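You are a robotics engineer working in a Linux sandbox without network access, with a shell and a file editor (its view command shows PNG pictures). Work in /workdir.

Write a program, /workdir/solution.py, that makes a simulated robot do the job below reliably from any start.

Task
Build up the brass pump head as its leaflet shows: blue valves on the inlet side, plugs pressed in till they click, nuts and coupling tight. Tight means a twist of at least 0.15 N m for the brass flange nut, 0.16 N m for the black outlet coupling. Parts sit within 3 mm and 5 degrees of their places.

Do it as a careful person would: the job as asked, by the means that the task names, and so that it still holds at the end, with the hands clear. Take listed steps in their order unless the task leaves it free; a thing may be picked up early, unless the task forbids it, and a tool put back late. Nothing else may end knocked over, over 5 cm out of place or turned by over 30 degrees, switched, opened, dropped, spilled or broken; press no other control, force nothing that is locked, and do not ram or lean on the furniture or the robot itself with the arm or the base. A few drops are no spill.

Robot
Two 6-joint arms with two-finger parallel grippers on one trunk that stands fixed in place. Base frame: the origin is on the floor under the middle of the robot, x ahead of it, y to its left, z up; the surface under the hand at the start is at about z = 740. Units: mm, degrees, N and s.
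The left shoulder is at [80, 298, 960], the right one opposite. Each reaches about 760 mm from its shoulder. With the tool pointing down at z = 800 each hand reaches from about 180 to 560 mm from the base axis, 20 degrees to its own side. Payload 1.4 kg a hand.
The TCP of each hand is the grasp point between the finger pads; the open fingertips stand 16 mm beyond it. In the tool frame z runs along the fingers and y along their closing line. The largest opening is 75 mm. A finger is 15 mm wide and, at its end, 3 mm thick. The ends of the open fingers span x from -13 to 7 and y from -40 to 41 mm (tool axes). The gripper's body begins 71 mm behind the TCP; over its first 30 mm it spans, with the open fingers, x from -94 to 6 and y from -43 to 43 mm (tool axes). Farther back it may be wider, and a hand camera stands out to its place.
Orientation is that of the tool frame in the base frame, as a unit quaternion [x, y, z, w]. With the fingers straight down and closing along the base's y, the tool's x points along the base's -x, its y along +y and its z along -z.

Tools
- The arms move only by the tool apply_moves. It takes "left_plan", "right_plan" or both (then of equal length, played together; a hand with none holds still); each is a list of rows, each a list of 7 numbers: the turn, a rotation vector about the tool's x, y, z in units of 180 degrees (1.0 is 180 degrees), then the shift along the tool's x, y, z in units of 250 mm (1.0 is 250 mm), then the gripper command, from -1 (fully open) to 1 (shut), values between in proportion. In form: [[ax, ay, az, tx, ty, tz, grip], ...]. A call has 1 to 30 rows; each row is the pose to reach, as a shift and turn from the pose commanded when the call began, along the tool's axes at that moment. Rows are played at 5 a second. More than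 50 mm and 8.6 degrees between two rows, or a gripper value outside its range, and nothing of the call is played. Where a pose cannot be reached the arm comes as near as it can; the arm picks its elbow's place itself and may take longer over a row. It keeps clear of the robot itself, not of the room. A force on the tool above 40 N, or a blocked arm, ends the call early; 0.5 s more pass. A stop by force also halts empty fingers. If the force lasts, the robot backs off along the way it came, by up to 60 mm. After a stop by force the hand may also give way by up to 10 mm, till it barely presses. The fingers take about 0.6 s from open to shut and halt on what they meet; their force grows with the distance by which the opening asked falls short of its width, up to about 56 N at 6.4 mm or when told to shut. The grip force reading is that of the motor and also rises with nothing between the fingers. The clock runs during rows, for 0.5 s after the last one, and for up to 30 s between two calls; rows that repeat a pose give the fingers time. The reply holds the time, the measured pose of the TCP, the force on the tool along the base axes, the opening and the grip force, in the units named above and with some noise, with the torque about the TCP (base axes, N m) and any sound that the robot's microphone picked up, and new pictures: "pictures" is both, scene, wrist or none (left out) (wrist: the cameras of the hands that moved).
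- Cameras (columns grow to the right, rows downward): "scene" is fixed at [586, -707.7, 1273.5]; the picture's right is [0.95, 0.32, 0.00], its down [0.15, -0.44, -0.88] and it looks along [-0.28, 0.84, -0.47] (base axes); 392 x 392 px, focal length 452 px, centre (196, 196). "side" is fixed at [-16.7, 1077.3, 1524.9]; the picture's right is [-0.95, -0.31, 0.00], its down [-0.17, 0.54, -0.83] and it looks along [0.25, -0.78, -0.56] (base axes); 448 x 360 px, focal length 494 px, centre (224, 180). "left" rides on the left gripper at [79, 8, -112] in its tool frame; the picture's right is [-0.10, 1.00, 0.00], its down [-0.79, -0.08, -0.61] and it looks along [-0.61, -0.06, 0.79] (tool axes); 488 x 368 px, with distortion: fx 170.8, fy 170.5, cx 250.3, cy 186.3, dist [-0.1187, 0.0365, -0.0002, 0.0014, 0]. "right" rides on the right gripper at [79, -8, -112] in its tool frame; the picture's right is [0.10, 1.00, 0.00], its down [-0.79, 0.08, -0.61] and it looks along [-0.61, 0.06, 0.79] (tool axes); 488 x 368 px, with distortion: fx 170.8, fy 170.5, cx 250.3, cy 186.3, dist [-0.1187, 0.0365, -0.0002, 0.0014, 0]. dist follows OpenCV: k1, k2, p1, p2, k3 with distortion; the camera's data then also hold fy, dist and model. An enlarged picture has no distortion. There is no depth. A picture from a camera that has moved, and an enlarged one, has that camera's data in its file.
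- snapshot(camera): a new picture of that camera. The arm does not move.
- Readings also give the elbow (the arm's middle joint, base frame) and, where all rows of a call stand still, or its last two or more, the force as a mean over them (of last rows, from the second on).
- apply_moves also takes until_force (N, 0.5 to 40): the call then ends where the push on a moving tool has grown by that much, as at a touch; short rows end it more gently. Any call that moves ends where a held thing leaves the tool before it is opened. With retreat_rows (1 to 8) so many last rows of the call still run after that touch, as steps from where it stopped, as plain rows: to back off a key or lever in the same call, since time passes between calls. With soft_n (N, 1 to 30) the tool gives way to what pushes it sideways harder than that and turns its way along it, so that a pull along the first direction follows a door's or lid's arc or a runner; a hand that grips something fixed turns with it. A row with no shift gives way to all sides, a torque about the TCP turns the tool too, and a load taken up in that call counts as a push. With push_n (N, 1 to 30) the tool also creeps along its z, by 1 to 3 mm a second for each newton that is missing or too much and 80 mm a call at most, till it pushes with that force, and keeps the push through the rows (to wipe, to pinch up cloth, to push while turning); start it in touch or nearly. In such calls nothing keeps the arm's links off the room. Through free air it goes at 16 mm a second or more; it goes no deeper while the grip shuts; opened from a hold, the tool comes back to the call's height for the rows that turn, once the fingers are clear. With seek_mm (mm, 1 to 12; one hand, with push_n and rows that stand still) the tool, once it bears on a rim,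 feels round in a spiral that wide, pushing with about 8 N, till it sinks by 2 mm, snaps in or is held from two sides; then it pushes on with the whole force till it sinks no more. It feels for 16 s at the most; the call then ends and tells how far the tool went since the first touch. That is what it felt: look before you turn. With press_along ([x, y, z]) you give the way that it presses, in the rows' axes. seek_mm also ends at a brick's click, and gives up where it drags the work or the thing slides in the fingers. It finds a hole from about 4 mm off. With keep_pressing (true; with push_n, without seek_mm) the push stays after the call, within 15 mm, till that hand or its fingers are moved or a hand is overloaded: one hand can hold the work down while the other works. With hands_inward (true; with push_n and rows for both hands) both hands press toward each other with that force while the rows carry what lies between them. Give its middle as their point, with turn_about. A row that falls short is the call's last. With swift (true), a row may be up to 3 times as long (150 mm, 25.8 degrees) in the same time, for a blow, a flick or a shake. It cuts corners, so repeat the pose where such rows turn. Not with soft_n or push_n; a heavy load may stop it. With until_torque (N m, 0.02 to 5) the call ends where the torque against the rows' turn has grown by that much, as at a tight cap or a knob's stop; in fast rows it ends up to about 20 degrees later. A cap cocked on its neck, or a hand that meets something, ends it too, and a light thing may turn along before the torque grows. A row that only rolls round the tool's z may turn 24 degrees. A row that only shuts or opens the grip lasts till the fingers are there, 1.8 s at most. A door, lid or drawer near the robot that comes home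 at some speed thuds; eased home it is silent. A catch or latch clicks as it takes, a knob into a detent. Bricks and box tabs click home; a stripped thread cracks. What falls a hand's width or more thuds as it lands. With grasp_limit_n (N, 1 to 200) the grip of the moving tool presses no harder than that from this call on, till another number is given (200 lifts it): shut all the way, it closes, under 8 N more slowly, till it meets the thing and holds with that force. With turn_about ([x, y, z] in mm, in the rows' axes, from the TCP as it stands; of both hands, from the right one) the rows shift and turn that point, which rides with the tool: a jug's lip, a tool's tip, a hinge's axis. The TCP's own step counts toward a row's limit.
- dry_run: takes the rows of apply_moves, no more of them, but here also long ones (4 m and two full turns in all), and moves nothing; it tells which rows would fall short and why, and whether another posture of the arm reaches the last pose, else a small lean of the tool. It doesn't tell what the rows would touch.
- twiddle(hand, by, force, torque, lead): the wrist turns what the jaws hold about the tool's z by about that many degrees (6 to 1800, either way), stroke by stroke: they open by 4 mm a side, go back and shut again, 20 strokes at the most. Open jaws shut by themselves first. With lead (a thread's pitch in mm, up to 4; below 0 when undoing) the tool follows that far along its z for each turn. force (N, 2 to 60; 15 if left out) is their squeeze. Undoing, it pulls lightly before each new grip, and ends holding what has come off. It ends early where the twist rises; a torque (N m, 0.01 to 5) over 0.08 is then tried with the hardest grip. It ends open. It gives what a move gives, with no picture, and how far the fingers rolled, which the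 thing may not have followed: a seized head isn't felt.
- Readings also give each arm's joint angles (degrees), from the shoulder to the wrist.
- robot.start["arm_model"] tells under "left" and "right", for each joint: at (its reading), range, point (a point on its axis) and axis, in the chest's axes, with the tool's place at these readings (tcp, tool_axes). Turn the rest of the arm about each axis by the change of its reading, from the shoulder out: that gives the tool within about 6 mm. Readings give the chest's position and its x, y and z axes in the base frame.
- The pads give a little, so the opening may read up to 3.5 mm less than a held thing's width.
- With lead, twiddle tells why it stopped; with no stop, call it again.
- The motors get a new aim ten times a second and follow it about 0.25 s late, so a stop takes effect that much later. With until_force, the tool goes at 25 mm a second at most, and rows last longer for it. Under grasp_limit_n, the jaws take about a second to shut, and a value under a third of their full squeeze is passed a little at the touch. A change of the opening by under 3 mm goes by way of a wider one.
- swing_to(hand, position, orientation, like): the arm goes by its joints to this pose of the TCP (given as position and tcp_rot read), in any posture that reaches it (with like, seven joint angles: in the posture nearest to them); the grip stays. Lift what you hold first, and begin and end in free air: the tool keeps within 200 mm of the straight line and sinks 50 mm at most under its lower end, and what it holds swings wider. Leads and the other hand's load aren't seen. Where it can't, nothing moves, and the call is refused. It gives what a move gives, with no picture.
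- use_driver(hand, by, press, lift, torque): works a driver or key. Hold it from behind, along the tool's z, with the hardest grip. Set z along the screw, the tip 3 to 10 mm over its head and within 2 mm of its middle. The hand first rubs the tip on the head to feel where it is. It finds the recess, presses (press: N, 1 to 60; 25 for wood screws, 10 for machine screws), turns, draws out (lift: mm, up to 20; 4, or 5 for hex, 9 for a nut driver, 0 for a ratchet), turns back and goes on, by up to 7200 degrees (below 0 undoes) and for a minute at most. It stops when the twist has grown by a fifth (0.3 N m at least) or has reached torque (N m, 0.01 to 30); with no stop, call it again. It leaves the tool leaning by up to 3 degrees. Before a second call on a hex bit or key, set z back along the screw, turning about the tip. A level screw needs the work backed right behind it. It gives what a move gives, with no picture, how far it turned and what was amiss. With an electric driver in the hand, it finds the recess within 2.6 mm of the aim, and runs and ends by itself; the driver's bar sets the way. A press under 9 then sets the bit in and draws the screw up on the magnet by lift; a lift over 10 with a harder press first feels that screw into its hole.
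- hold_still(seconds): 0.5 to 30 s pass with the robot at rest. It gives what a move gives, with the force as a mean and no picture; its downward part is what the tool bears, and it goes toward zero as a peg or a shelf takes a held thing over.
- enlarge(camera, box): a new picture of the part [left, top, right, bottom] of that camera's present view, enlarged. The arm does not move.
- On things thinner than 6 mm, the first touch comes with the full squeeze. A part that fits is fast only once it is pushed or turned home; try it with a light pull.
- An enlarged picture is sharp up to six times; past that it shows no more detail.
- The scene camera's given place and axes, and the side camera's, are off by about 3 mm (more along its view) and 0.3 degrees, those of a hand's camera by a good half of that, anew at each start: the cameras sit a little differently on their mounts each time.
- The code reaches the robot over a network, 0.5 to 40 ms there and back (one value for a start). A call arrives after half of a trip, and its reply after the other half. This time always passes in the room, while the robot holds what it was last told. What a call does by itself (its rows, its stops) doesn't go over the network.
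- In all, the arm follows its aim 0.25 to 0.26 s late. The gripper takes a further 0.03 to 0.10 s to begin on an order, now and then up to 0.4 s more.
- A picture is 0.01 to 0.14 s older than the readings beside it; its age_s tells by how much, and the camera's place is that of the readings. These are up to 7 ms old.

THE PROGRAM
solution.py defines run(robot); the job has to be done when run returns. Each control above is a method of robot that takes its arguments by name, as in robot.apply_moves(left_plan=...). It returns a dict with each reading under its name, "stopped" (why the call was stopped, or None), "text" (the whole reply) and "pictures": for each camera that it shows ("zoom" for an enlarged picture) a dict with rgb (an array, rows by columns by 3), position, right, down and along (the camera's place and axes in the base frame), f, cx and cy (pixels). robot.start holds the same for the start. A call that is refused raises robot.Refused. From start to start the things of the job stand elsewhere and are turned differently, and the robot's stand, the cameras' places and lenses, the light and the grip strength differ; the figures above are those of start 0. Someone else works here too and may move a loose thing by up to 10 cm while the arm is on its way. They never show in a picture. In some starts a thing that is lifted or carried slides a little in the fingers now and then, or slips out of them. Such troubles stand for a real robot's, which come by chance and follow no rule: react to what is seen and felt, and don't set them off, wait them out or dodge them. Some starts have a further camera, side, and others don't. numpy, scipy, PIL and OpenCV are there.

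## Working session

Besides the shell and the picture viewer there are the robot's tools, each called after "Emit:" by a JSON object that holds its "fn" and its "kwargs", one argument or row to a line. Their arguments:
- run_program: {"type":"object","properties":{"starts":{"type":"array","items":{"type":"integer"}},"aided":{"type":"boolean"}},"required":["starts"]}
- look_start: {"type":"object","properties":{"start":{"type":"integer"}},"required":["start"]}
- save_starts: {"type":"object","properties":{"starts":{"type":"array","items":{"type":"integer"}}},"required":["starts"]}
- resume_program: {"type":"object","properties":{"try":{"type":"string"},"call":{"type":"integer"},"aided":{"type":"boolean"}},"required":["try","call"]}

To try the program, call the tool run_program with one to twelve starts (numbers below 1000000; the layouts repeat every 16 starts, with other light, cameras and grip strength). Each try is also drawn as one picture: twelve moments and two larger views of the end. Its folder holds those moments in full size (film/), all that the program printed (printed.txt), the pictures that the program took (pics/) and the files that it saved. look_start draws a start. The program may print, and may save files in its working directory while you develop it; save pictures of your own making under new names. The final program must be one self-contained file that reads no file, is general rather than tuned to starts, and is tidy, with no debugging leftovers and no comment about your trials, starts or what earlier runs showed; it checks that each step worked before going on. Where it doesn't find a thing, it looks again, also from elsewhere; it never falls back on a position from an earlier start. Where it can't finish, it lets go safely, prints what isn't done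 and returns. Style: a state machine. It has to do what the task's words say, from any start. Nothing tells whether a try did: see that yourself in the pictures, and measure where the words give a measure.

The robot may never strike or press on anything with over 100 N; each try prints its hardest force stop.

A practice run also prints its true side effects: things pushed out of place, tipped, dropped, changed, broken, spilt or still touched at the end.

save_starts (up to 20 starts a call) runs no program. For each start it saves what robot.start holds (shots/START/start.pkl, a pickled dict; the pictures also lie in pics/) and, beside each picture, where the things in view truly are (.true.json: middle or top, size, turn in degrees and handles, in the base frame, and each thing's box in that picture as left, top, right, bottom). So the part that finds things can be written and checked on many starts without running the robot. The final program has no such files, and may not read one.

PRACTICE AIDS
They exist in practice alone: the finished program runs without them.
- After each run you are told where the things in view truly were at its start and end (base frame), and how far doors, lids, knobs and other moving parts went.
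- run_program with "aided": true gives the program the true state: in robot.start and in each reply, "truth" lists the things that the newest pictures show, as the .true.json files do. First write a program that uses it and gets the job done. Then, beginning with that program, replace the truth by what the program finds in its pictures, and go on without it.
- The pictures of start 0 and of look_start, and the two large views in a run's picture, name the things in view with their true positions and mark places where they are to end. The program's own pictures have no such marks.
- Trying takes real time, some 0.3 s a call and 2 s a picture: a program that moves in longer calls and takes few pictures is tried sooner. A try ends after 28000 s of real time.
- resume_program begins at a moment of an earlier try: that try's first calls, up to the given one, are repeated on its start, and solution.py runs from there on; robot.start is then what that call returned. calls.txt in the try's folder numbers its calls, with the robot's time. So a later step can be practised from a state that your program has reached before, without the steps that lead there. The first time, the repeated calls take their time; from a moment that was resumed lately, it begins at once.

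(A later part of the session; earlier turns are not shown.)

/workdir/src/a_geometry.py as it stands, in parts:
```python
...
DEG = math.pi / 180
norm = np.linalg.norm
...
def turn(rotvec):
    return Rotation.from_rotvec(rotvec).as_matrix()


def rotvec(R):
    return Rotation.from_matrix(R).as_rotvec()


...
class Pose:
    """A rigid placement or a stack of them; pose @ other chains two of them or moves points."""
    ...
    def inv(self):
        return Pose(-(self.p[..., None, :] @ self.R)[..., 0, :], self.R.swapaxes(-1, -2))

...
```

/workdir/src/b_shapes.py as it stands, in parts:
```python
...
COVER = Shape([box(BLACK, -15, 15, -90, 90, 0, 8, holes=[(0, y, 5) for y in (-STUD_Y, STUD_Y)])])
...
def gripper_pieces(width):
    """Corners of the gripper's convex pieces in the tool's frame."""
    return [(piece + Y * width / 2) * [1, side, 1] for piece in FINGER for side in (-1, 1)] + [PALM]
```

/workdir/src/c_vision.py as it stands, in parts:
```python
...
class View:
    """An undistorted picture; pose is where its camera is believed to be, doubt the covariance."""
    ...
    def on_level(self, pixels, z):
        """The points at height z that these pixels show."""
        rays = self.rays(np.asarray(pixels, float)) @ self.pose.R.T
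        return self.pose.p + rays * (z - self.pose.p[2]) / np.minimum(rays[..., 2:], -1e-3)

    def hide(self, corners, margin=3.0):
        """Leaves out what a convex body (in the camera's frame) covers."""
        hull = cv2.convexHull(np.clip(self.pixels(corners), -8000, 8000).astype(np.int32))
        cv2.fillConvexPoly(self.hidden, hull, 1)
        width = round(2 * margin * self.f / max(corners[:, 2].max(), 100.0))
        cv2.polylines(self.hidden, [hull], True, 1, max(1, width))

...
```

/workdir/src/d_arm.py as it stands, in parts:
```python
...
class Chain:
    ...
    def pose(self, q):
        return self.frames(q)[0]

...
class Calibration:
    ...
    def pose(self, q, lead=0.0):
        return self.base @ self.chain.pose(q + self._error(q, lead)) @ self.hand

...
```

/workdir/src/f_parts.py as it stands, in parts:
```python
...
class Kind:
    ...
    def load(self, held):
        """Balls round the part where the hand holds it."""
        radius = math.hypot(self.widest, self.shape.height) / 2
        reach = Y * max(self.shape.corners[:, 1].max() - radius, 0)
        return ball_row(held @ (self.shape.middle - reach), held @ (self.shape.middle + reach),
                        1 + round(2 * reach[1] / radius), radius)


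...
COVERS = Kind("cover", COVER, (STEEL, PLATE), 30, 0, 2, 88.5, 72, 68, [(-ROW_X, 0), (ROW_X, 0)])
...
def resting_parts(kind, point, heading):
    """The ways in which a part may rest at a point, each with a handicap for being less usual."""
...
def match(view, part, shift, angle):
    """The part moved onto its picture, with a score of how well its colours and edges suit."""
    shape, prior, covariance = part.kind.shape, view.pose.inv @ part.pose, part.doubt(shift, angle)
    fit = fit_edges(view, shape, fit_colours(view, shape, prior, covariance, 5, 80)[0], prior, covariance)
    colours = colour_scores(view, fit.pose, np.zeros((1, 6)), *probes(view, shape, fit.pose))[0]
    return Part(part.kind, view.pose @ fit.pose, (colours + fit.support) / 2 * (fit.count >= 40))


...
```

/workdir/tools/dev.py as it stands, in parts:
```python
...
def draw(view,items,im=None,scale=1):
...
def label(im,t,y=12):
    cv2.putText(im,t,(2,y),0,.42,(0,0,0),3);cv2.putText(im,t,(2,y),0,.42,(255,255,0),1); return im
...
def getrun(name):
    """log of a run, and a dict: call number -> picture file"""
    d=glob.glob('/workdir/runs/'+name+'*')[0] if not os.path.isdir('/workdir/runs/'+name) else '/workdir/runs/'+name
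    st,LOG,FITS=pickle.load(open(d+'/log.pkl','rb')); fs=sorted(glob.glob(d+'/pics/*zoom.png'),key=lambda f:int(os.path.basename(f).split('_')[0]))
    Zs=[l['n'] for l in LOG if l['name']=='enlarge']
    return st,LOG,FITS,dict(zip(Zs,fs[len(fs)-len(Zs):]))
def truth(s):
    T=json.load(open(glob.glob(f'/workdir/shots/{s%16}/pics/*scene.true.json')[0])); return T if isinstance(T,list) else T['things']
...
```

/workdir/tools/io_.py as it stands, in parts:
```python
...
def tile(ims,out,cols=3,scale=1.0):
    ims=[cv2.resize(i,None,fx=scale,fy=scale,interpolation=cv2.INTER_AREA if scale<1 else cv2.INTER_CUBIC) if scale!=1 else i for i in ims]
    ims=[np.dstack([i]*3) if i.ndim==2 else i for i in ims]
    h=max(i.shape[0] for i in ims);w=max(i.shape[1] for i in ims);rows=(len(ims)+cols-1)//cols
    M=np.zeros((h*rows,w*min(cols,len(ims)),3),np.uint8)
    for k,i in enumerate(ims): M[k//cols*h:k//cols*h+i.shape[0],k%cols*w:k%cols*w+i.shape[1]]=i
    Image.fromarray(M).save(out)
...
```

```bash
cd /workdir && for r in 18 19 22 23; do echo == $r; grep -E "STROKE|strokes" runs/015_start$r/notes.txt | sed -E 's/F \[[^]]*\] //' | cut -c1-200 | awk 'NR<4 || (NR>12 && NR<19) || NR>25' | head -32; done; grep -E "TIGHT" runs/015_start27/notes.txt | cut -c1-150| tail -38
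```

```text
== 18
== 19
[348 620s] strokes right [0. 112.48 -67.52]
[354 636s] STROKE 0 False [166.23 164.75 164.75] start err [-1.37 0.19 0.51] dz -1.30 w 21.00 18.70 T [0.02 0. 0.05] lead [-0.05 0.79 1.54 -1.59 0.78 2.33] 
[363 658s] STROKE 1 False [182. 180.37 345.12] start err [-0.96 -0.03 0.26] dz -0.93 w 18.70 18.70 T [0.03 -0.07 0.05] lead [-0.01 0.74 1.72 -1.74 1.02 2.5] 
[439 856s] STROKE 11 False [178.77 177.32 1941.48] start err [-0.65 -0.66 0.89] dz -0.85 w 18.60 18.70 T [-0.02 0.04 0.06] lead [0.02 0.82 1.63 -1.68 0.89 2.36] 
[446 871s] STROKE 12 False [142.48 141.47 2082.96] start err [-0.31 -0.05 1.66] dz -1.54 w 20.90 18.80 T [0.08 -0.05 0.08] lead [-0.12 0.63 1.74 -1.89 0.97 1.67] 
[454 896s] STROKE 13 False [179.25 177.8 2260.76] start err [-0.7 -0.85 1.38] dz -1.06 w 18.60 18.70 T [0.03 -0.04 0.05] lead [-0.01 0.77 1.67 -1.7 0.59 2.36] 
[462 911s] STROKE 14 True [142.43 121.36 2382.11] start err [-0.32 1.07 0.5] dz -2.55 w 21.00 0.00 T [0.02 0.03 0.04] lead [0.06 -0.18 -0.1 0.19 0.02 0.6] 
[470 926s] STROKE 15 True [138.11 116.18 2498.29] start err [-0.47 0.84 -0.81] dz -2.32 w 20.00 0.00 T [0. -0.05 0.05] lead [0.08 -0.18 0.01 0.2 -0.29 0.4] 
[478 941s] STROKE 16 True [140.7 126.25 2624.54] start err [-0.36 1.68 -1.04] dz -0.99 w 19.60 0.00 T [-0.02 0.1 0.1] lead [0.05 -0.16 -0.11 -0.04 -0.02 0.61] 
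[750 1621s] STROKE 5 True [184.07 93.56 879.89] start err [-1.22 0.23 -0.49] dz -2.41 w 21.00 0.00 T [0.01 -0.03 0.03] lead [0.08 -0.23 -0.04 -0.02 0.11 0.4] 
[758 1634s] STROKE 6 True [133.33 121.51 1001.4] start err [-0.5 1.01 -0.85] dz 0.05 w 20.40 0.00 T [-0.03 0.02 0.1] lead [0.1 -0.18 -0.11 -0.22 0. 0.6] 
[765 1651s] STROKE 7 False [132.95 132.14 1133.53] start err [-0.03 0.04 -1.03] dz -1.55 w 20.40 8.20 T [0.12 0.07 0.08] lead [0.74 1. 1.59 -1.49 -1.56 2.6] 
[954 2182s] strokes right [0. 112.48 -67.52]
[960 2199s] STROKE 0 False [174.28 173.01 173.01] start err [0.58 0.54 -1.22] dz -1.02 w 21.20 18.80 T [-0.01 0.12 0.09] lead [-0.04 0.88 1.53 -1.09 0.68 2.17] 
[969 2223s] STROKE 1 False [181.33 180.06 353.07] start err [0.02 0.66 9.65] dz -2.01 w 18.70 18.70 T [-0.01 -0.03 0.1] lead [-0.06 0.5 1.83 -0.78 0.72 2.13] 
[977 2244s] STROKE 2 False [163.76 161.71 514.78] start err [-1.08 -0.44 2.8] dz -6.10 w 21.60 21.70 T [-0.02 -0.11 0.12] lead [-0.25 0.24 1.18 -0.68 1.03 2.61] 
[984 2262s] STROKE 3 False [184.41 183.09 697.87] start err [-1.38 0.07 -0.41] dz -3.40 w 21.70 21.40 T [0.08 0.04 0.07] lead [0.25 0.58 1.65 -1.35 -0.42 2.66] 
[992 2277s] STROKE 4 True [165.49 79.12 776.99] start err [-1.47 0.63 0.44] dz -2.88 w 20.70 0.00 T [0.01 -0.03 0.03] lead [0.03 -0.19 -0.11 0.08 0.03 0.89] 
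[1000 2293s] STROKE 5 True [148.26 129.16 906.15] start err [-0.92 0.27 -1.06] dz -0.79 w 18.80 0.00 T [0.05 -0.03 0.07] lead [0.04 -0.16 -0.09 0.19 -0.12 0.4] 
[1009 2310s] STROKE 6 True [157.01 73.49 979.64] start err [-0.91 0.35 -0.51] dz -2.03 w 19.90 0.00 T [-0.01 0. 0.04] lead [0.11 -0.19 -0.09 -0.09 -0. 0.7] 
[1017 2324s] STROKE 7 True [152.8 67.19 1046.83] start err [-1.15 1.03 -0.67] dz -2.01 w 19.50 0.00 T [0.07 0.06 0.07] lead [0.08 -0.2 -0.14 -0.04 0.01 0.6] 
[1025 2336s] STROKE 8 True [158.94 76.07 1122.9] start err [-0.62 -0.62 0.01] dz -2.41 w 20.20 0.00 T [-0.01 0.05 0.] lead [0.01 -0.17 -0.13 -0.14 -0.1 0.4] 
[1033 2346s] STROKE 9 True [149.99 10.73 1133.63] start err [-0.96 0.17 -1.54] dz -0.23 w 19.20 19.40 T [0. -0.02 0.13] lead [0.01 -0.2 -0.09 -0.19 0.2 1.] 
[1250 2901s] strokes right [0. 112.48 -67.52]
[1256 2917s] STROKE 0 False [172.17 171.5 171.5] start err [0.46 0.65 -0.11] dz -0.98 w 21.10 18.70 T [0.01 0.09 0.09] lead [0.06 0.69 1.88 -0.99 0.52 1.64] 
[1265 2940s] STROKE 1 False [180.58 179.09 350.59] start err [0.82 1.1 10.55] dz -1.26 w 18.50 18.60 T [-0.03 0.07 0.06] lead [-0.11 0.75 1.56 -0.87 1.16 2.22] 
[1273 2962s] STROKE 2 False [173.19 172.7 523.29] start err [-1.29 0.78 1.76] dz -4.26 w 22.60 21.70 T [0.14 0.14 0.1] lead [0.47 0.62 1.57 -0.14 -1.55 2.06] 
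[1281 2978s] STROKE 3 True [175.25 82.74 606.03] start err [-1.46 0.29 -0.46] dz -1.89 w 21.10 0.00 T [0.02 0.06 0.05] lead [-0. -0.2 -0.1 0. 0.1 0.4] 
[1289 2992s] STROKE 4 True [144.39 143. 749.03] start err [-0.84 0.66 -1.99] dz -3.83 w 19.20 0.00 T [0.04 -0.02 0.02] lead [0.1 -0.18 -0.1 -0.01 -0.1 0.3] 
[1297 3006s] STROKE 5 True [143.93 59.37 808.4] start err [-0.65 1.05 -0.37] dz -2.72 w 18.70 0.00 T [0.04 -0.05 0.07] lead [0.01 -0.2 -0.08 0.02 -0. 0.8] 
[1305 3019s] STROKE 6 True [166.47 79.75 888.16] start err [-1.41 -0.3 -0.1] dz -2.51 w 20.80 0.00 T [0. 0. 0.09] lead [0.05 -0.22 -0.04 -0.02 0.08 0.51] 
[1313 3032s] STROKE 7 True [147.42 63.4 951.56] start err [-1. 1.59 -1.37] dz -1.27 w 18.70 0.00 T [0. 0.03 0.01] lead [0.1 -0.18 -0.11 -0.12 0.1 0.7] 
== 22
[345 685s] strokes right [10. 118.95 -61.05]
[351 702s] STROKE 0 False [167.41 165.82 165.82] start err [-0.18 -0.2 0.6] dz -1.54 w 20.80 18.60 T [0. -0.01 0.04] lead [-0.08 1.52 -0.35 1.16 -0.18 2.22] 
[360 725s] STROKE 1 False [181.17 179.3 345.12] start err [0.81 -1.54 0.94] dz -0.87 w 18.60 18.60 T [0.1 0. 0.07] lead [-0.21 1.42 -0.24 0.84 0.07 2.27] 
[435 910s] STROKE 11 False [184.64 182.96 1946.88] start err [1.43 -2.24 0.42] dz -1.68 w 18.60 18.60 T [0.09 0.08 0.07] lead [-0.19 1.49 -0.76 1.07 0.07 2.1] 
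[443 929s] STROKE 12 False [138.63 136.76 2083.65] start err [-0.32 -2.38 0.37] dz -1.77 w 20.50 18.60 T [0.04 0.08 0.11] lead [-0.13 1.37 -0.63 0.89 -0.07 2.31] 
[450 949s] STROKE 13 False [185.49 184.39 2268.04] start err [0.47 -1.08 1.] dz -0.65 w 18.60 18.60 T [-0.01 0.03 0.08] lead [-0.22 1.48 -0.52 0.71 0.13 1.47] 
[457 965s] STROKE 14 False [137.41 136.32 2404.36] start err [-0.52 -2.35 2.62] dz -0.60 w 18.30 18.30 T [0.03 0.03 0.09] lead [-0.07 1.44 -0.52 0.58 0.53 1.64] 
[464 985s] STROKE 15 False [185.07 183.4 2587.76] start err [0.78 -1.61 1.27] dz -0.88 w 18.60 18.60 T [0.03 0.05 0.07] lead [-0.15 1.56 -0.71 1.03 0.11 2.16] 
[471 1000s] STROKE 16 False [138.19 136.39 2724.15] start err [-0.29 -0.87 0.58] dz -0.91 w 20.50 18.30 T [0.13 0.03 0.06] lead [-0.13 1.37 -0.46 0.59 0.29 2.29] 
[753 1709s] strokes right [10. 118.95 -61.05]
[759 1725s] STROKE 0 False [169.06 167.11 167.11] start err [0.84 -0.77 1.38] dz 0.02 w 18.60 18.60 T [0.06 0. 0.08] lead [-0.09 1.62 -0.62 0.87 0.24 2.53] 
[768 1747s] STROKE 1 False [181.58 180.19 347.3] start err [-0.03 -0.72 0.23] dz -0.30 w 18.60 18.60 T [0.03 0.01 0.06] lead [-0.11 1.47 -0.43 0.93 0.31 1.88] 
[775 1763s] STROKE 2 False [141.47 139.99 487.29] start err [0.45 -2.01 -0.01] dz -1.60 w 20.80 18.60 T [0.06 0. 0.07] lead [-0.09 1.34 -0.55 0.99 0.25 1.95] 
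[783 1785s] STROKE 3 False [181.5 179.56 666.85] start err [-0.3 -0.38 0.67] dz -0.82 w 18.60 18.60 T [0.03 -0.04 0.07] lead [-0.27 1.65 -0.83 1.22 0.1 2.2] 
[790 1801s] STROKE 4 False [142.41 141.54 808.39] start err [-0.55 -0.21 2.34] dz -0.51 w 20.80 18.60 T [0.09 0.04 0.1] lead [-0.2 1.57 -0.69 0.75 0.24 1.25] 
[798 1823s] STROKE 5 False [180.55 179.83 988.22] start err [-0.14 -1.28 0.8] dz -3.47 w 18.60 18.90 T [0.09 0. 0.06] lead [-0.15 1.37 -0.99 1.27 0.21 1.16] 
[805 1838s] STROKE 6 False [141.46 139.82 1128.04] start err [-0.57 -1.22 0.83] dz -1.14 w 20.80 18.60 T [0.09 -0.01 0.04] lead [-0.26 1.58 -0.83 0.98 0.12 1.93] 
[813 1860s] STROKE 7 False [181.86 180.21 1308.26] start err [-0.63 -1.28 1.8] dz -4.52 w 18.60 18.90 T [0.11 0.03 0.04] lead [-0.14 1.42 -1.32 1.8 0.26 2.1] 
[820 1876s] STROKE 8 False [141.53 139.64 1447.89] start err [0.13 -1.57 0.64] dz -3.09 w 21.10 18.90 T [0.08 -0.02 0.02] lead [-0.17 1.32 -0.84 1.42 -0.15 2.25] 
[828 1898s] STROKE 9 False [182.12 180.46 1628.36] start err [-0.35 -1.01 0.67] dz -0.76 w 18.60 18.60 T [0.08 0.02 0.08] lead [-0.12 1.54 -0.66 1.01 0.28 2.16] 
[836 1910s] STROKE 10 True [141.61 14.32 1642.68] start err [0.15 -2.78 0.99] dz -2.98 w 20.80 18.90 T [0.06 0.08 0.08] lead [-0.08 -0.17 -0.1 -0.22 0.19 1.] 
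[1018 2239s] strokes right [0. 101.03 -78.97]
[1024 2255s] STROKE 0 False [179.55 177.71 177.71] start err [-0. -1.28 -0.88] dz -2.82 w 35.00 34.70 T [-0.08 -0.09 0.09] lead [0.16 0.63 1.81 -1.1 0.64 2.63] 
[1034 2273s] STROKE 1 True [179.6 15.85 193.55] start err [-0.96 -1.88 -3.23] dz 0.01 w 34.70 34.70 T [0.03 -0.11 0.1] lead [0.03 -0.19 -0.1 -0.21 0.09 0.7] 
== 23
[356 575s] strokes right [20. 71.63 -48.37]
[362 589s] STROKE 0 False [120.11 119.65 119.65] start err [-0.01 0.52 2.77] dz -0.76 w 35.50 35.50 T [0. 0.1 0.09] lead [0.35 1.61 -0.73 1.29 0.47 1.45] 
[370 603s] STROKE 1 False [120.08 119.6 239.25] start err [-0.05 1.37 2.14] dz -1.09 w 35.80 35.80 T [0.04 0.07 0.09] lead [0.3 1.71 -0.98 1.28 0.54 1.43] 
[440 746s] STROKE 11 False [120.16 118.8 1431.51] start err [0.06 1.26 4.7] dz -1.16 w 35.50 34.90 T [0.11 -0.05 0.09] lead [0.24 1.37 -0.35 0.77 0.86 2.2] 
[447 761s] STROKE 12 False [120.19 117.71 1549.22] start err [-0.06 0.68 2.47] dz -6.67 w 34.60 35.80 T [0.22 -0.04 0.29] lead [0.28 1.32 -1.45 1.98 1.81 3.26] 
[454 776s] STROKE 13 False [119.93 116.69 1665.91] start err [0.12 -0.68 0.15] dz -7.85 w 35.50 35.50 T [0.08 0.07 0.27] lead [-0.07 0.94 -0.9 0.73 2.07 3.43] 
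[461 791s] STROKE 14 False [120.16 118.73 1784.64] start err [-0.17 -0.13 2.53] dz -10.44 w 35.80 35.50 T [0.15 0.04 0.34] lead [0.01 0.9 -1.42 1.32 1.77 1.71] 
[468 806s] STROKE 15 False [120.11 117.63 1902.27] start err [-0.06 0.68 1.75] dz -7.71 w 35.50 35.80 T [0.17 -0.03 0.3] lead [0.13 1.12 -1.29 1.8 1.39 3.08] 
[475 820s] STROKE 16 False [120.16 118.44 2020.71] start err [-0.26 0.78 2.76] dz -8.12 w 35.50 35.80 T [0.1 -0.02 0.3] lead [0.25 1.15 -1.41 1.54 1.79 2.42] 
[952 1918s] TIGHT 8 6.08 w 17.90 F [0.7 -1. 0.5] T [0.06 0.1 0.24] lead [0.04 -0.37 0.21 -0.58 0.06 1.86] 
[953 1919s] TIGHT 10 7.78 w 17.90 F [-0.4 -1.5 -0.4] T [0.02 0.02 0.26] lead [0.04 -0.4 0.28 -0.74 0.08 2.17] 
[954 1920s] TIGHT 12 9.80 w 17.90 F [-0.7 -0.8 -0.4] T [0.01 0.04 0.32] lead [0.06 -0.44 0.35 -0.79 0.11 2.18] 
[955 1921s] TIGHT 14 11.03 w 17.90 F [-1.1 -1.1 0.3] T [-0.02 0.06 0.42] lead [0.08 -0.47 0.42 -0.94 0.18 2.99] 
[956 1922s] TIGHT 16 12.21 w 17.90 F [-0.6 -2.6 0.1] T [0.03 0.02 0.58] lead [0.07 -0.51 0.48 -1.08 0.23 3.79] 
[957 1923s] TIGHT 18 13.30 w 17.90 F [2.9 -0.5 -0.3] T [0.02 0.05 0.7] lead [-0. -0.55 0.55 -1.2 0.28 4.6] 
[958 1924s] TIGHT 20 14.76 w 18.10 F [2.4 -0.4 -0.6] T [0.02 0.02 0.85] lead [-0.02 -0.58 0.64 -1.3 0.36 5.1] 
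[959 1925s] TIGHT 22 16.07 w 18.20 F [3.1 -1.2 0.] T [0.03 0.09 0.94] lead [-0.08 -0.62 0.71 -1.41 0.36 5.7] 
[960 1926s] TIGHT 25 19.49 w 18.70 F [3.3 0.7 0.7] T [0.06 0.03 0.87] lead [-0.06 -0.66 0.81 -1.36 0.44 5.29] 
[961 1927s] TIGHT 31 24.73 w 19.50 F [8.6 3.8 3.2] T [0. 0.11 0.9] lead [-0.12 -0.56 0.65 -1.14 0.5 5.95] 
[962 1928s] TIGHT 37 31.54 w 20.00 F [8.9 3.7 3.2] T [-0.06 0.15 0.8] lead [-0.18 -0.53 0.59 -1.03 0.02 5.08] 
[963 1929s] TIGHT 43 38.22 w 20.30 F [3.8 0.6 0.3] T [-0.08 0.12 0.58] lead [-0.27 -0.59 0.65 -1.19 -0.38 4.29] 
[1564 3422s] TIGHT 1 -0.06 w 20.50 F [4.7 1.7 1.1] T [-0.06 0.01 0.11] lead [0.05 -0.17 -0.03 -0.2 0.1 0.98] 
[1565 3423s] TIGHT 2 0.09 w 20.50 F [2.4 0.3 0.3] T [-0.04 0.02 0.22] lead [0.06 -0.19 -0.01 -0.33 0.16 1.85] 
[1566 3424s] TIGHT 3 0.10 w 20.50 F [4.6 2. 0.8] T [0.01 0.02 0.38] lead [-0. -0.2 0.03 -0.45 0.26 2.74] 
[1567 3425s] TIGHT 4 0.23 w 20.50 F [2. 1.2 -0.1] T [0. 0.08 0.53] lead [0.01 -0.19 0. -0.55 0.38 3.63] 
[1568 3426s] TIGHT 5 0.40 w 20.50 F [2.8 0. -0.4] T [-0.04 0.07 0.67] lead [-0.03 -0.2 0.01 -0.6 0.42 4.41] 
[1569 3427s] TIGHT 6 1.60 w 20.50 F [3.9 0.9 0.7] T [-0.03 0.08 0.72] lead [-0.05 -0.24 0.11 -0.64 0.36 4.19] 
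[1570 3428s] TIGHT 7 2.41 w 20.50 F [2.8 -0.2 -0.1] T [0.03 0.02 0.68] lead [-0.05 -0.23 0.08 -0.62 0.39 4.37] 
[1571 3429s] TIGHT 8 3.78 w 20.50 F [2.9 -1.1 -0.3] T [0. 0.07 0.67] lead [-0.1 -0.25 0.1 -0.54 0.23 3.95] 
[1572 3430s] TIGHT 10 5.87 w 20.50 F [2.1 -0.2 0.1] T [-0.01 0.04 0.6] lead [-0.13 -0.3 0.13 -0.48 0.21 3.8] 
[1573 3431s] TIGHT 12 8.16 w 20.50 F [5. 1.6 -0.7] T [0.02 0.06 0.57] lead [-0.16 -0.32 0.19 -0.39 0.2 3.46] 
[1574 3432s] TIGHT 14 10.30 w 20.50 F [1.4 -0.9 0.7] T [0.02 0.08 0.59] lead [-0.1 -0.36 0.25 -0.38 0.19 3.41] 
[1575 3432s] TIGHT 16 12.43 w 20.50 F [2.3 0.2 -0.1] T [0.04 0.05 0.48] lead [-0.11 -0.38 0.28 -0.3 0.17 3.26] 
[1576 3433s] TIGHT 18 14.52 w 20.40 F [4.1 0.7 -0.3] T [-0.01 0.06 0.45] lead [-0.16 -0.4 0.31 -0.2 0.08 3.1] 
[1577 3434s] TIGHT 20 16.81 w 20.30 F [4.2 2.2 -0.3] T [0.04 0.14 0.42] lead [-0.22 -0.41 0.37 -0.17 -0. 2.75] 
[1578 3435s] TIGHT 22 18.99 w 20.20 F [6.4 2.7 0.2] T [0.01 0.14 0.35] lead [-0.21 -0.43 0.39 -0.06 -0.07 2.58] 
[1579 3436s] TIGHT 25 22.64 w 19.80 F [6.6 2.8 -1.3] T [-0.04 0.14 0.29] lead [-0.24 -0.48 0.49 0.07 -0.21 1.9] 
[1580 3437s] TIGHT 31 29.12 w 18.90 F [3.2 2.5 0.3] T [0.02 0.02 0.17] lead [-0.16 -0.51 0.52 0.2 -0.13 1.5] 
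[1581 3438s] TIGHT 37 34.51 w 17.90 F [10.1 4.3 1.6] T [-0.02 0.16 0.22] lead [-0.19 -0.53 0.59 0.34 -0.22 2.1] 
[1582 3439s] TIGHT 43 37.01 w 17.90 F [7.8 1.7 -0.1] T [-0.02 0.09 0.89] lead [-0.23 -0.55 0.6 0.3 0.31 5.48] 
[1583 3440s] TIGHT 49 41.30 w 18.50 F [4.9 1.3 0.6] T [0.12 0.04 1.18] lead [-0.37 -0.59 0.69 0.39 0.23 7.07] 
[1584 3441s] TIGHT 55 48.14 w 19.50 F [7. 1.9 1.1] T [0.03 0.14 0.94] lead [-0.4 -0.64 0.75 0.68 -0.14 6.25] 
[1585 3442s] TIGHT 61 54.73 w 20.20 F [9.9 3.2 1.3] T [0.05 0.2 0.85] lead [-0.34 -0.57 0.67 1.16 -0.37 5.76] 
[1586 3443s] TIGHT 67 61.69 w 20.50 F [7.4 2.1 0.8] T [0.08 0.01 0.72] lead [-0.12 -0.58 0.71 1.38 -0.27 5.06] 
[1587 3444s] TIGHT 73 71.35 w 19.10 F [6.7 2.8 2.4] T [0.03 -0.02 0.15] lead [-0.03 -0.58 0.7 1.37 -0.92 1.59] 
[1588 3445s] TIGHT 79 77.05 w 18.30 F [9.3 2.9 0.7] T [0.02 -0.03 0.23] lead [0.06 -0.57 0.71 1.51 -1.06 2.04] 
[1589 3446s] TIGHT 85 82.74 w 17.70 F [3.4 -0.3 -1.1] T [0.08 -0.04 0.31] lead [0.15 -0.51 0.62 1.59 -1.21 2.5] 
```

```bash
cd /workdir && ls runs/015_start27 | head -20; ls runs/015_start27/*.txt; for f in runs/015_start27/*.txt; do echo == $f; head -c 1500 $f; done; ls start0 start0/*
```

```text
calls.txt
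film
film.png
log.pkl
notes.txt
pics
printed.txt
snaps.pkl
solution.py
runs/015_start27/calls.txt
runs/015_start27/notes.txt
runs/015_start27/printed.txt
== runs/015_start27/calls.txt
1 0.1 s snapshot
2 0.1 s enlarge
3 0.1 s enlarge
4 6.6 s apply_moves
5 7.4 s swing_to
6 10.5 s apply_moves
7 11.2 s swing_to
8 12.7 s apply_moves
9 16.2 s apply_moves
10 16.2 s enlarge
11 16.6 s enlarge
12 16.7 s enlarge
13 17.9 s enlarge
14 19.0 s enlarge
15 20.1 s enlarge
16 21.4 s enlarge
17 21.7 s enlarge
18 22.0 s enlarge
19 22.6 s enlarge
20 25.4 s apply_moves
21 25.4 s enlarge
22 25.8 s enlarge
23 25.9 s enlarge
24 28.2 s apply_moves
25 28.2 s enlarge
26 28.5 s enlarge
27 28.6 s enlarge
28 29.7 s enlarge
29 30.9 s enlarge
30 32.0 s enlarge
31 34.8 s apply_moves
32 34.8 s enlarge
33 35.1 s enlarge
34 35.2 s enlarge
35 37.0 s enlarge
36 38.0 s enlarge
37 39.2 s enlarge
38 40.3 s enlarge
39 43.3 s apply_moves
40 47.2 s apply_moves
41 47.2 s enlarge
42 47.9 s enlarge
43 48.0 s enlarge
44 49.2 s enlarge
45 49.9 s enlarge
46 51.3 s enlarge
47 54.1 s apply_moves
48 54.1 s enlarge
49 54.5 s enlarge
50 54.6 s enlarge
51 57.9 s apply_moves
52 57.9 s enlarge
53 58.2 s enlarge
54 58.3 s enlarge
55 59.8 s enlarge
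56 60.6 s enlarge
57 63.5 s apply_moves
58 63.5 s enlarge
59 63.7 s enlarge
60 63.8 s enlarge
61 64.2 s enlarge
62 65.3 s enlarge
63 66.3 s enlarge
64 66.8 s enlarge
65 67.8 s enlarge
66 69.6 s enlarge
67 73.5 s apply_moves
68 73.5 s enlarge
69 73.6 s enlarge
70 74.8 s enlarge
71 78.4 s apply_moves
72 79.1 s apply_moves
73 80.0 s apply_moves
74 81.8 s apply_moves
75 83.8 s apply_moves
76 83.8 s enlarge
77 86.2 s apply_moves
78 86.3 s enlarge
79 88.5 s apply_moves
80 88.5 s== runs/015_start27/notes.txt
[0 0s] FIND_HEAD
[7 11s] SURVEY
[12 16s]   identify coupling 0.62 [465.3 -254.1 764.9] tilt 0 heading 0
[16 16s]   identify cover 0.83 [376.6 -56.4 752.5] tilt 4 heading 180
[17 16s]   identify cover 0.77 [317.8 -30.8 750.] tilt 3 heading 0
[27 28s]   identify plug 0.41 [519.8 -379.4 754.2] tilt 86 heading -90
[30 28s]   identify plug 0.49 [729.8 -171.4 754.4] tilt 87 heading 107
[34 35s]   identify plug 0.41 [261.3 -379. 753.8] tilt 89 heading -96
[38 35s]   identify cover 0.46 [220.7 -184.3 756.4] tilt 12 heading 180
[43 47s]   identify plug 0.37 [219. 114.5 749.8] tilt 180 heading 180
[60 64s]   identify cover 0.42 [221. 162. 754.5] tilt 12 heading -180
[64 64s]   identify jetter 0.11 [463.3 418. 750.3] tilt 97 heading -81
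[65 64s]   identify red valve 0.49 [378.8 382.1 751.5] tilt 85 heading -87
[66 64s]   parts [3, 3, 6, 2, 4, 1, 1] [502.48 -18.15 740.]
[66 64s] CHOOSE blue valve (-27.0, 0.0)
[66 64s]   plan left 5.42 [-38. 25. 128. -5. -4. -4.] lean 30
[66 64s] APPROACH
[69 74s]   identify plug 0.41 [373. 32.6 754.2] tilt 94 heading -60
[70 74s]   identify blue valve 0.85 [370.2 77.8 754.6] tilt 0 heading 0
[70 74s]   plan left 4.92 [-38. 25. 129. -5. -4. -4.] lean 30
[70 74s] GRASP
[71 78s]   down [-0.56 0.35 -0.36]
[74 82s] ALIGN
[76 84s]   held 0.63 [-0.56 -0.6 -0.27 -0.03 -0.29 -0.01] slid 0.63 [-0.77 -0.43 0.03 -0.31 -0.95 -0.02]
[78 86s]   held 0.62 [-0.02 0.16 0.1 0.34 -0.22 -0.] slid 0.62 [-0.48 0.52 0.45 0.53 -0.38 -0.01]
[78 86s] INSERT
[80 88s]   held 0.49 [0== runs/015_start27/printed.txt
SCREW: the right arm was stopped: stopped in row 2 (right hand): the held thing left the tool; the commanded pose is now the measured one
SCREW: the right arm was stopped: stopped in row 2 (right hand): the held thing left the tool; the commanded pose is now the measured one
SCREW: the right arm was stopped: stopped in row 1 (right hand): the held thing left the tool; the commanded pose is now the measured one
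SCREW: the right arm was stopped: stopped in row 1 (right hand): the held thing left the tool; the commanded pose is now the measured one
not done: nut at (-27.0, -76.0)
calls 1595 sim 3451 real 4983 cpu 192
start0:
pics

start0/pics:
000_left.json
000_left.png
000_right.json
000_right.png
000_scene.json
000_scene.png
000_side.json
000_side.png
```

```bash
cd /workdir && cat > /tmp/cv1.py <<'E'
from dev import *
ims=[]
def getview(r,n,w=75):
    st,LOG,FITS,F=getrun(r); l=LOG[n-1]; v=View(dict(l['rep']['pictures']['zoom'],rgb=np.array(Image.open(F[n]).convert('RGB'))),Pose(*l['cam'][:2]))
    m=Pose((79,8 if l['kw']['camera']=='left' else -8,-112),turn(rotvec(np.array([[-.1,1,0],[-.79,-.08,-.61],[-.61,-.06,.79]] if l['kw']['camera']=='left' else [[.1,1,0],[-.79,.08,-.61],[-.61,.06,.79]]).T)))
    for g in gripper_pieces(w): v.hide(m.inv@g,2.)
    return v
for r,n,w in [('015_start27',16,75),('015_start27',17,75),('015_start27',210,43),('015_start19',170,43),('015_start23',151,43),('015_start22',177,43)]:
    v=getview(r,n,w); s=int(r.split('start')[1]); best=None
    c0=v.on_level(v.size/2,756)
    t=min([t for t in truth(s) if 'cover' in t['name']],key=lambda t:norm(np.array(t['centre'])-c0)); c=np.array(t['centre'])
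    R=[match(v,p,6,5) for p,h in resting_parts(COVERS,c,(t['yaw']+90)*DEG)]
    print(r,n,v.size,[(round(p.score,2),(p.middle-c).round(1).tolist(),round(p.pose.tilt/DEG)) for p in R])
    v.rgb=(v.rgb/255)**.6*255
    k=520/max(v.size); ims.append(label(draw(v,[(COVER,v.pose.inv@R[0].pose,(0,255,255)),(COVER,v.pose.inv@R[1].pose,(255,0,255))],scale=k),f'{r} {n}'))
tile(ims,'view/a.png',3)
E
./py /tmp/cv1.py
```

```text
015_start27 16 [488 372] [(np.float64(0.8), [-2.2, -0.7, -0.9], 0), (np.float64(0.77), [-0.8, 0.1, -6.0], 2), (np.float64(0.77), [-0.9, -0.4, -3.6], 16), (np.float64(0.79), [-1.7, -0.4, -3.0], 2), (np.float64(0.79), [-2.5, -0.7, 0.5], 2), (np.float64(0.79), [-0.9, -0.3, -5.6], 4)]
015_start27 17 [488 372] [(np.float64(0.76), [-2.4, 0.1, -2.2], 1), (np.float64(0.76), [-2.1, 1.9, -8.0], 2), (np.float64(0.76), [-2.1, 0.8, -4.7], 9), (np.float64(0.74), [-2.4, 1.0, -5.4], 6), (np.float64(0.74), [-2.8, -0.2, -0.6], 2), (np.float64(0.76), [-2.2, 1.2, -6.8], 4)]
015_start27 210 [488 372] [(np.float64(0.64), [-2.9, -0.5, -1.2], 0), (np.float64(0.61), [-3.2, 1.7, -3.0], 1), (np.float64(0.6), [-2.9, 0.7, -1.5], 2), (np.float64(0.67), [-3.5, 1.6, -2.0], 14), (np.float64(0.6), [-2.8, 1.9, -0.9], 1), (np.float64(0.63), [-3.1, 0.4, -2.3], 1)]
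015_start19 170 [488 372] [(np.float64(0.55), [-4.1, 9.1, -1.3], 1), (np.float64(0.5), [-4.4, 15.8, -6.2], 1), (np.float64(0.53), [-4.1, 14.9, -4.1], 3), (np.float64(0.51), [-4.8, 15.1, -3.9], 9), (np.float64(0.5), [-4.2, 15.2, -2.5], 4), (np.float64(0.55), [-4.1, 6.0, -2.4], 2)]
015_start23 151 [488 372] [(np.float64(0.72), [3.0, -1.8, -1.4], 0), (np.float64(0.72), [3.0, -1.6, -3.6], 1), (np.float64(0.75), [3.2, -1.7, -2.5], 8), (np.float64(0.69), [2.8, -1.7, -2.9], 8), (np.float64(0.72), [3.0, -0.6, -3.9], 4), (np.float64(0.72), [3.0, -2.8, -0.0], 2)]
015_start22 177 [488 372] [(np.float64(0.74), [2.0, -3.7, -1.5], 0), (np.float64(0.74), [2.2, -4.9, -3.8], 1), (np.float64(0.75), [2.4, -4.2, -2.5], 6), (np.float64(0.74), [1.9, -4.1, -2.2], 5), (np.float64(0.74), [2.2, -4.8, -3.5], 2), (np.float64(0.74), [2.0, -3.3, -0.7], 1)]
```

View /workdir/view/a.png

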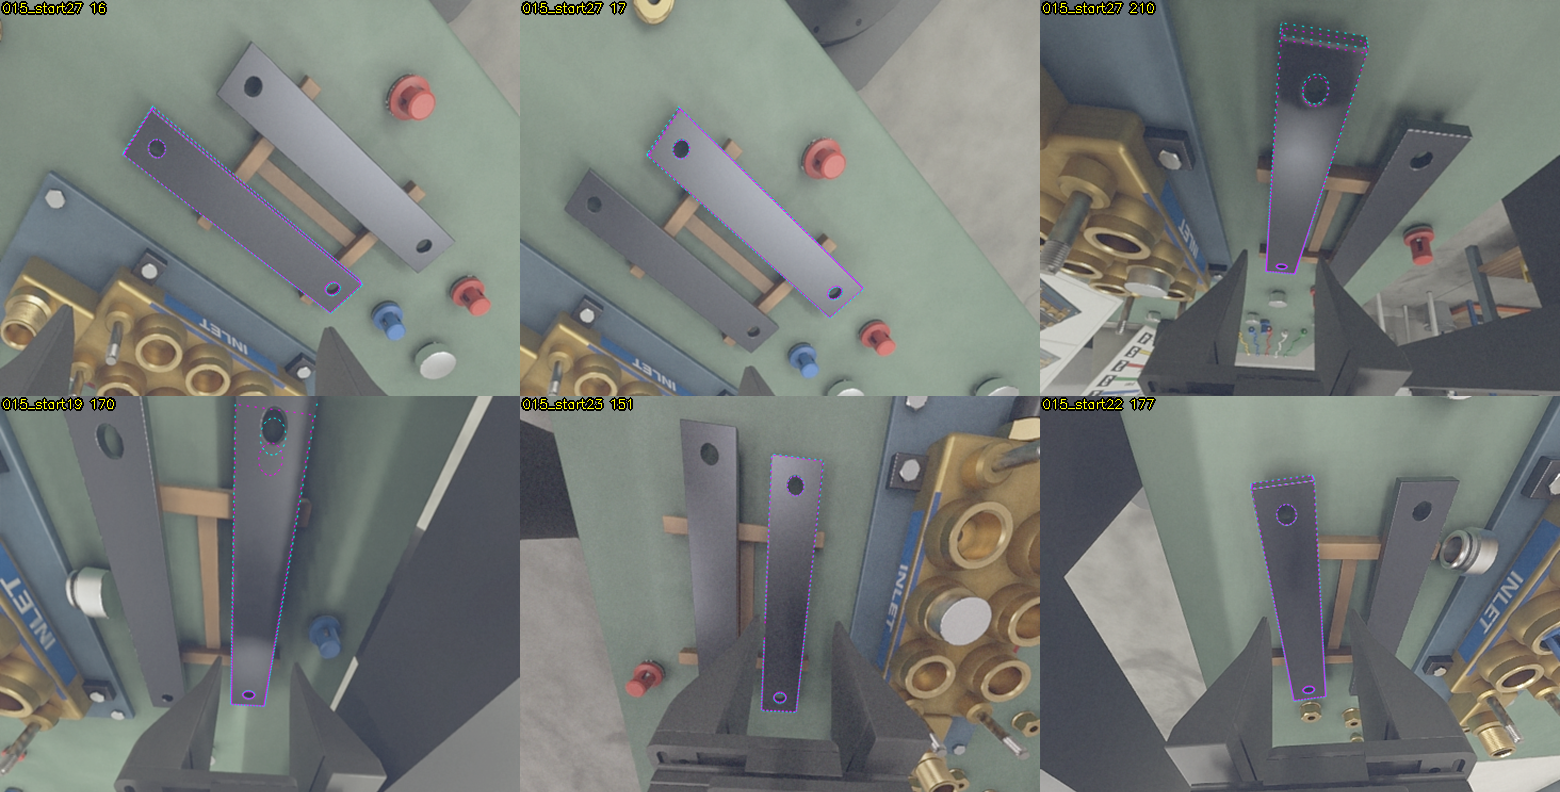

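```bash
cd /workdir && cat > /tmp/tt.py <<'E'
from dev import *
import collections,re
C=collections.Counter()
for f in glob.glob('runs/*/log.pkl'):
    try: D=pickle.load(open(f,'rb'))
    except Exception as e: continue
    for l in D[1]:
        if l['name'] in('enlarge','snapshot'): continue
        for x in l['rep']['text'].split('\n'):
            if not x.startswith(('t:','left_','right_','chest')): C[l['name']+': '+re.sub(r'-?[0-9.]+','N',x)[:260].replace('left','right')]+=1
for k,v in C.most_common(40): print(v,k)
E
./py /tmp/tt.py
```

```text
4607 apply_moves: right joints allow a turn about the tool's z of: [N, N]
146 apply_moves: the right tool went since the first touch: [N, N, N]
72 apply_moves: stopped in row N (right hand): the held thing right the tool; the commanded pose is now the measured one
18 apply_moves: stopped in row N (right hand): it sank and bears again, or is held from two sides; the commanded pose is now the measured one
15 dry_run: right hand would fall short: row N, N, N, N, N, N, N, N, N, N (row N: the arm would meet the robot's body; short by N mm and N degrees; no clear posture reaches the last pose from here)
14 dry_run: every row is in reach
8 dry_run: right hand would fall short: row N, N, N, N, N, N, N, N, N, N, N, N, N, N, N, N, N, N (row N: the arm would meet the robot's body; short by N mm and N degrees; no clear posture reaches the last pose from here)
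7 dry_run: right hand would fall short: row N, N (row N: the arm would meet the robot's body; short by N mm and N degrees; no clear posture reaches the last pose from here)
6 dry_run: right hand would fall short: row N, N, N, N, N, N, N, N, N, N, N, N, N, N (row N: the arm would meet the robot's body; short by N mm and N degrees; no clear posture reaches the last pose from here)
6 twiddle: fingers rolled: N
6 twiddle: strokes: N
5 dry_run: right hand would fall short: row N (row N: the arm would meet the robot's body; short by N mm and N degrees; no clear posture reaches the last pose from here)
5 dry_run: right hand would fall short: row N, N, N, N, N, N, N, N, N, N, N, N, N, N, N, N (row N: the arm would meet the robot's body; short by N mm and N degrees; no clear posture reaches the last pose from here)
5 twiddle: stopped: the arm has no room for the strokes
4 apply_moves: heard: snap
4 dry_run: right hand would fall short: row N, N, N, N, N, N, N, N, N, N, N, N, N, N, N, N, N, N, N, N, N, N, N, N, N, N, N, N (row N: the arm would meet the robot's body; short by N mm and N degrees; no clear posture reaches the last pose from here)
4 apply_moves: stopped in row N (right hand): the torque grew by the amount asked; the commanded pose is now the measured one
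4 apply_moves: right hand out of reach, approached as far as the arm can: row N (row N: joint N at its end (N is at the shoulder); short by N mm and N degrees)
3 dry_run: right hand would fall short: row N (row N: the arm would meet the robot's body; short by N mm and N degrees; no clear posture reaches the last pose from here; it does with the tool turned by [N, N, N] degrees about the base axes)
3 dry_run: right hand would fall short: row N, N, N (row N: joint N at its end (N is at the shoulder); short by N mm and N degrees; no clear posture reaches the last pose from here)
3 dry_run: right hand would fall short: row N, N, N, N, N, N, N, N, N, N, N, N, N, N, N (row N: the arm would meet the robot's body; short by N mm and N degrees; no clear posture reaches the last pose from here)
3 dry_run: right hand would fall short: row N, N, N, N, N, N, N, N, N, N, N, N, N, N, N, N, N (row N: the arm would meet the robot's body; short by N mm and N degrees; no clear posture reaches the last pose from here)
2 dry_run: right hand would fall short: row N, N (row N: joint N at its end (N is at the shoulder); short by N mm and N degrees; another posture of the arm reaches the last pose)
2 dry_run: right hand would fall short: row N, N, N, N, N, N, N, N, N, N, N, N, N, N, N, N, N, N, N, N, N (row N: the arm would meet the robot's body; short by N mm and N degrees; no clear posture reaches the last pose from here)
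2 dry_run: right hand would fall short: row N, N, N, N, N, N, N, N, N, N, N, N, N, N, N, N, N, N, N, N (row N: the arm would meet the robot's body; short by N mm and N degrees; no clear posture reaches the last pose from here)
2 dry_run: right hand would fall short: row N, N, N, N, N, N, N, N, N, N, N (row N: the arm would meet the robot's body; short by N mm and N degrees; no clear posture reaches the last pose from here)
2 dry_run: right hand would fall short: row N, N, N, N, N, N, N, N, N (row N: the arm would meet the robot's body; short by N mm and N degrees; no clear posture reaches the last pose from here)
2 dry_run: right hand would fall short: row N, N, N, N, N, N, N, N (row N: joint N at its end (N is at the shoulder); short by N mm and N degrees; no clear posture reaches the last pose from here)
2 dry_run: right hand would fall short: row N, N, N, N, N, N, N, N, N, N, N, N, N, N, N, N, N, N, N, N, N, N, N, N, N, N, N, N, N (row N: the arm would meet the robot's body; short by N mm and N degrees; no clear posture reaches the last pose from here)
2 dry_run: right hand would fall short: row N, N, N, N, N, N, N, N, N, N, N, N, N, N, N, N, N, N, N, N, N, N, N, N, N, N, N (row N: the arm would meet the robot's body; short by N mm and N degrees; no clear posture reaches the last pose from here)
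2 dry_run: right hand would fall short: row N, N, N, N, N, N, N, N, N, N, N, N (row N: joint N at its end (N is at the shoulder); short by N mm and N degrees; no clear posture reaches the last pose from here)
2 dry_run: right hand would fall short: row N, N, N, N, N, N, N, N, N, N, N, N, N (row N: the arm would meet the robot's body; short by N mm and N degrees; no clear posture reaches the last pose from here)
1 dry_run: right hand would fall short: row N, N, N (row N: joint N at its end (N is at the shoulder); short by N mm and N degrees; another posture of the arm reaches the last pose)
1 dry_run: right hand would fall short: row N, N (row N: joint N at its end (N is at the shoulder); short by N mm and N degrees; no clear posture reaches the last pose from here; it does with the tool turned by [N, N, N] degrees about the base axes)
1 dry_run: right hand would fall short: row N, N, N, N, N, N, N, N, N, N, N, N, N, N, N, N, N, N, N, N (row N: joint N at its end (N is at the shoulder); short by N mm and N degrees; no clear posture reaches the last pose from here)
1 dry_run: right hand would fall short: row N, N, N, N, N, N, N, N, N, N, N, N, N, N (row N: joint N at its end (N is at the shoulder); short by N mm and N degrees; no clear posture reaches the last pose from here)
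1 dry_run: right hand would fall short: row N, N, N, N, N, N, N, N, N, N, N, N, N (row N: joint N at its end (N is at the shoulder); short by N mm and N degrees; no clear posture reaches the last pose from here)
1 dry_run: right hand would fall short: row N, N, N, N, N, N, N, N, N, N, N, N, N, N, N (row N: joint N at its end (N is at the shoulder); short by N mm and N degrees; no clear posture reaches the last pose from here)
1 dry_run: right hand would fall short: row N, N, N, N, N, N, N, N, N, N, N, N, N, N, N, N, N, N, N (row N: joint N at its end (N is at the shoulder); short by N mm and N degrees; no clear posture reaches the last pose from here)
1 dry_run: right hand would fall short: row N, N, N, N, N, N, N, N, N (row N: joint N at its end (N is at the shoulder); short by N mm and N degrees; no clear posture reaches the last pose from here)
```

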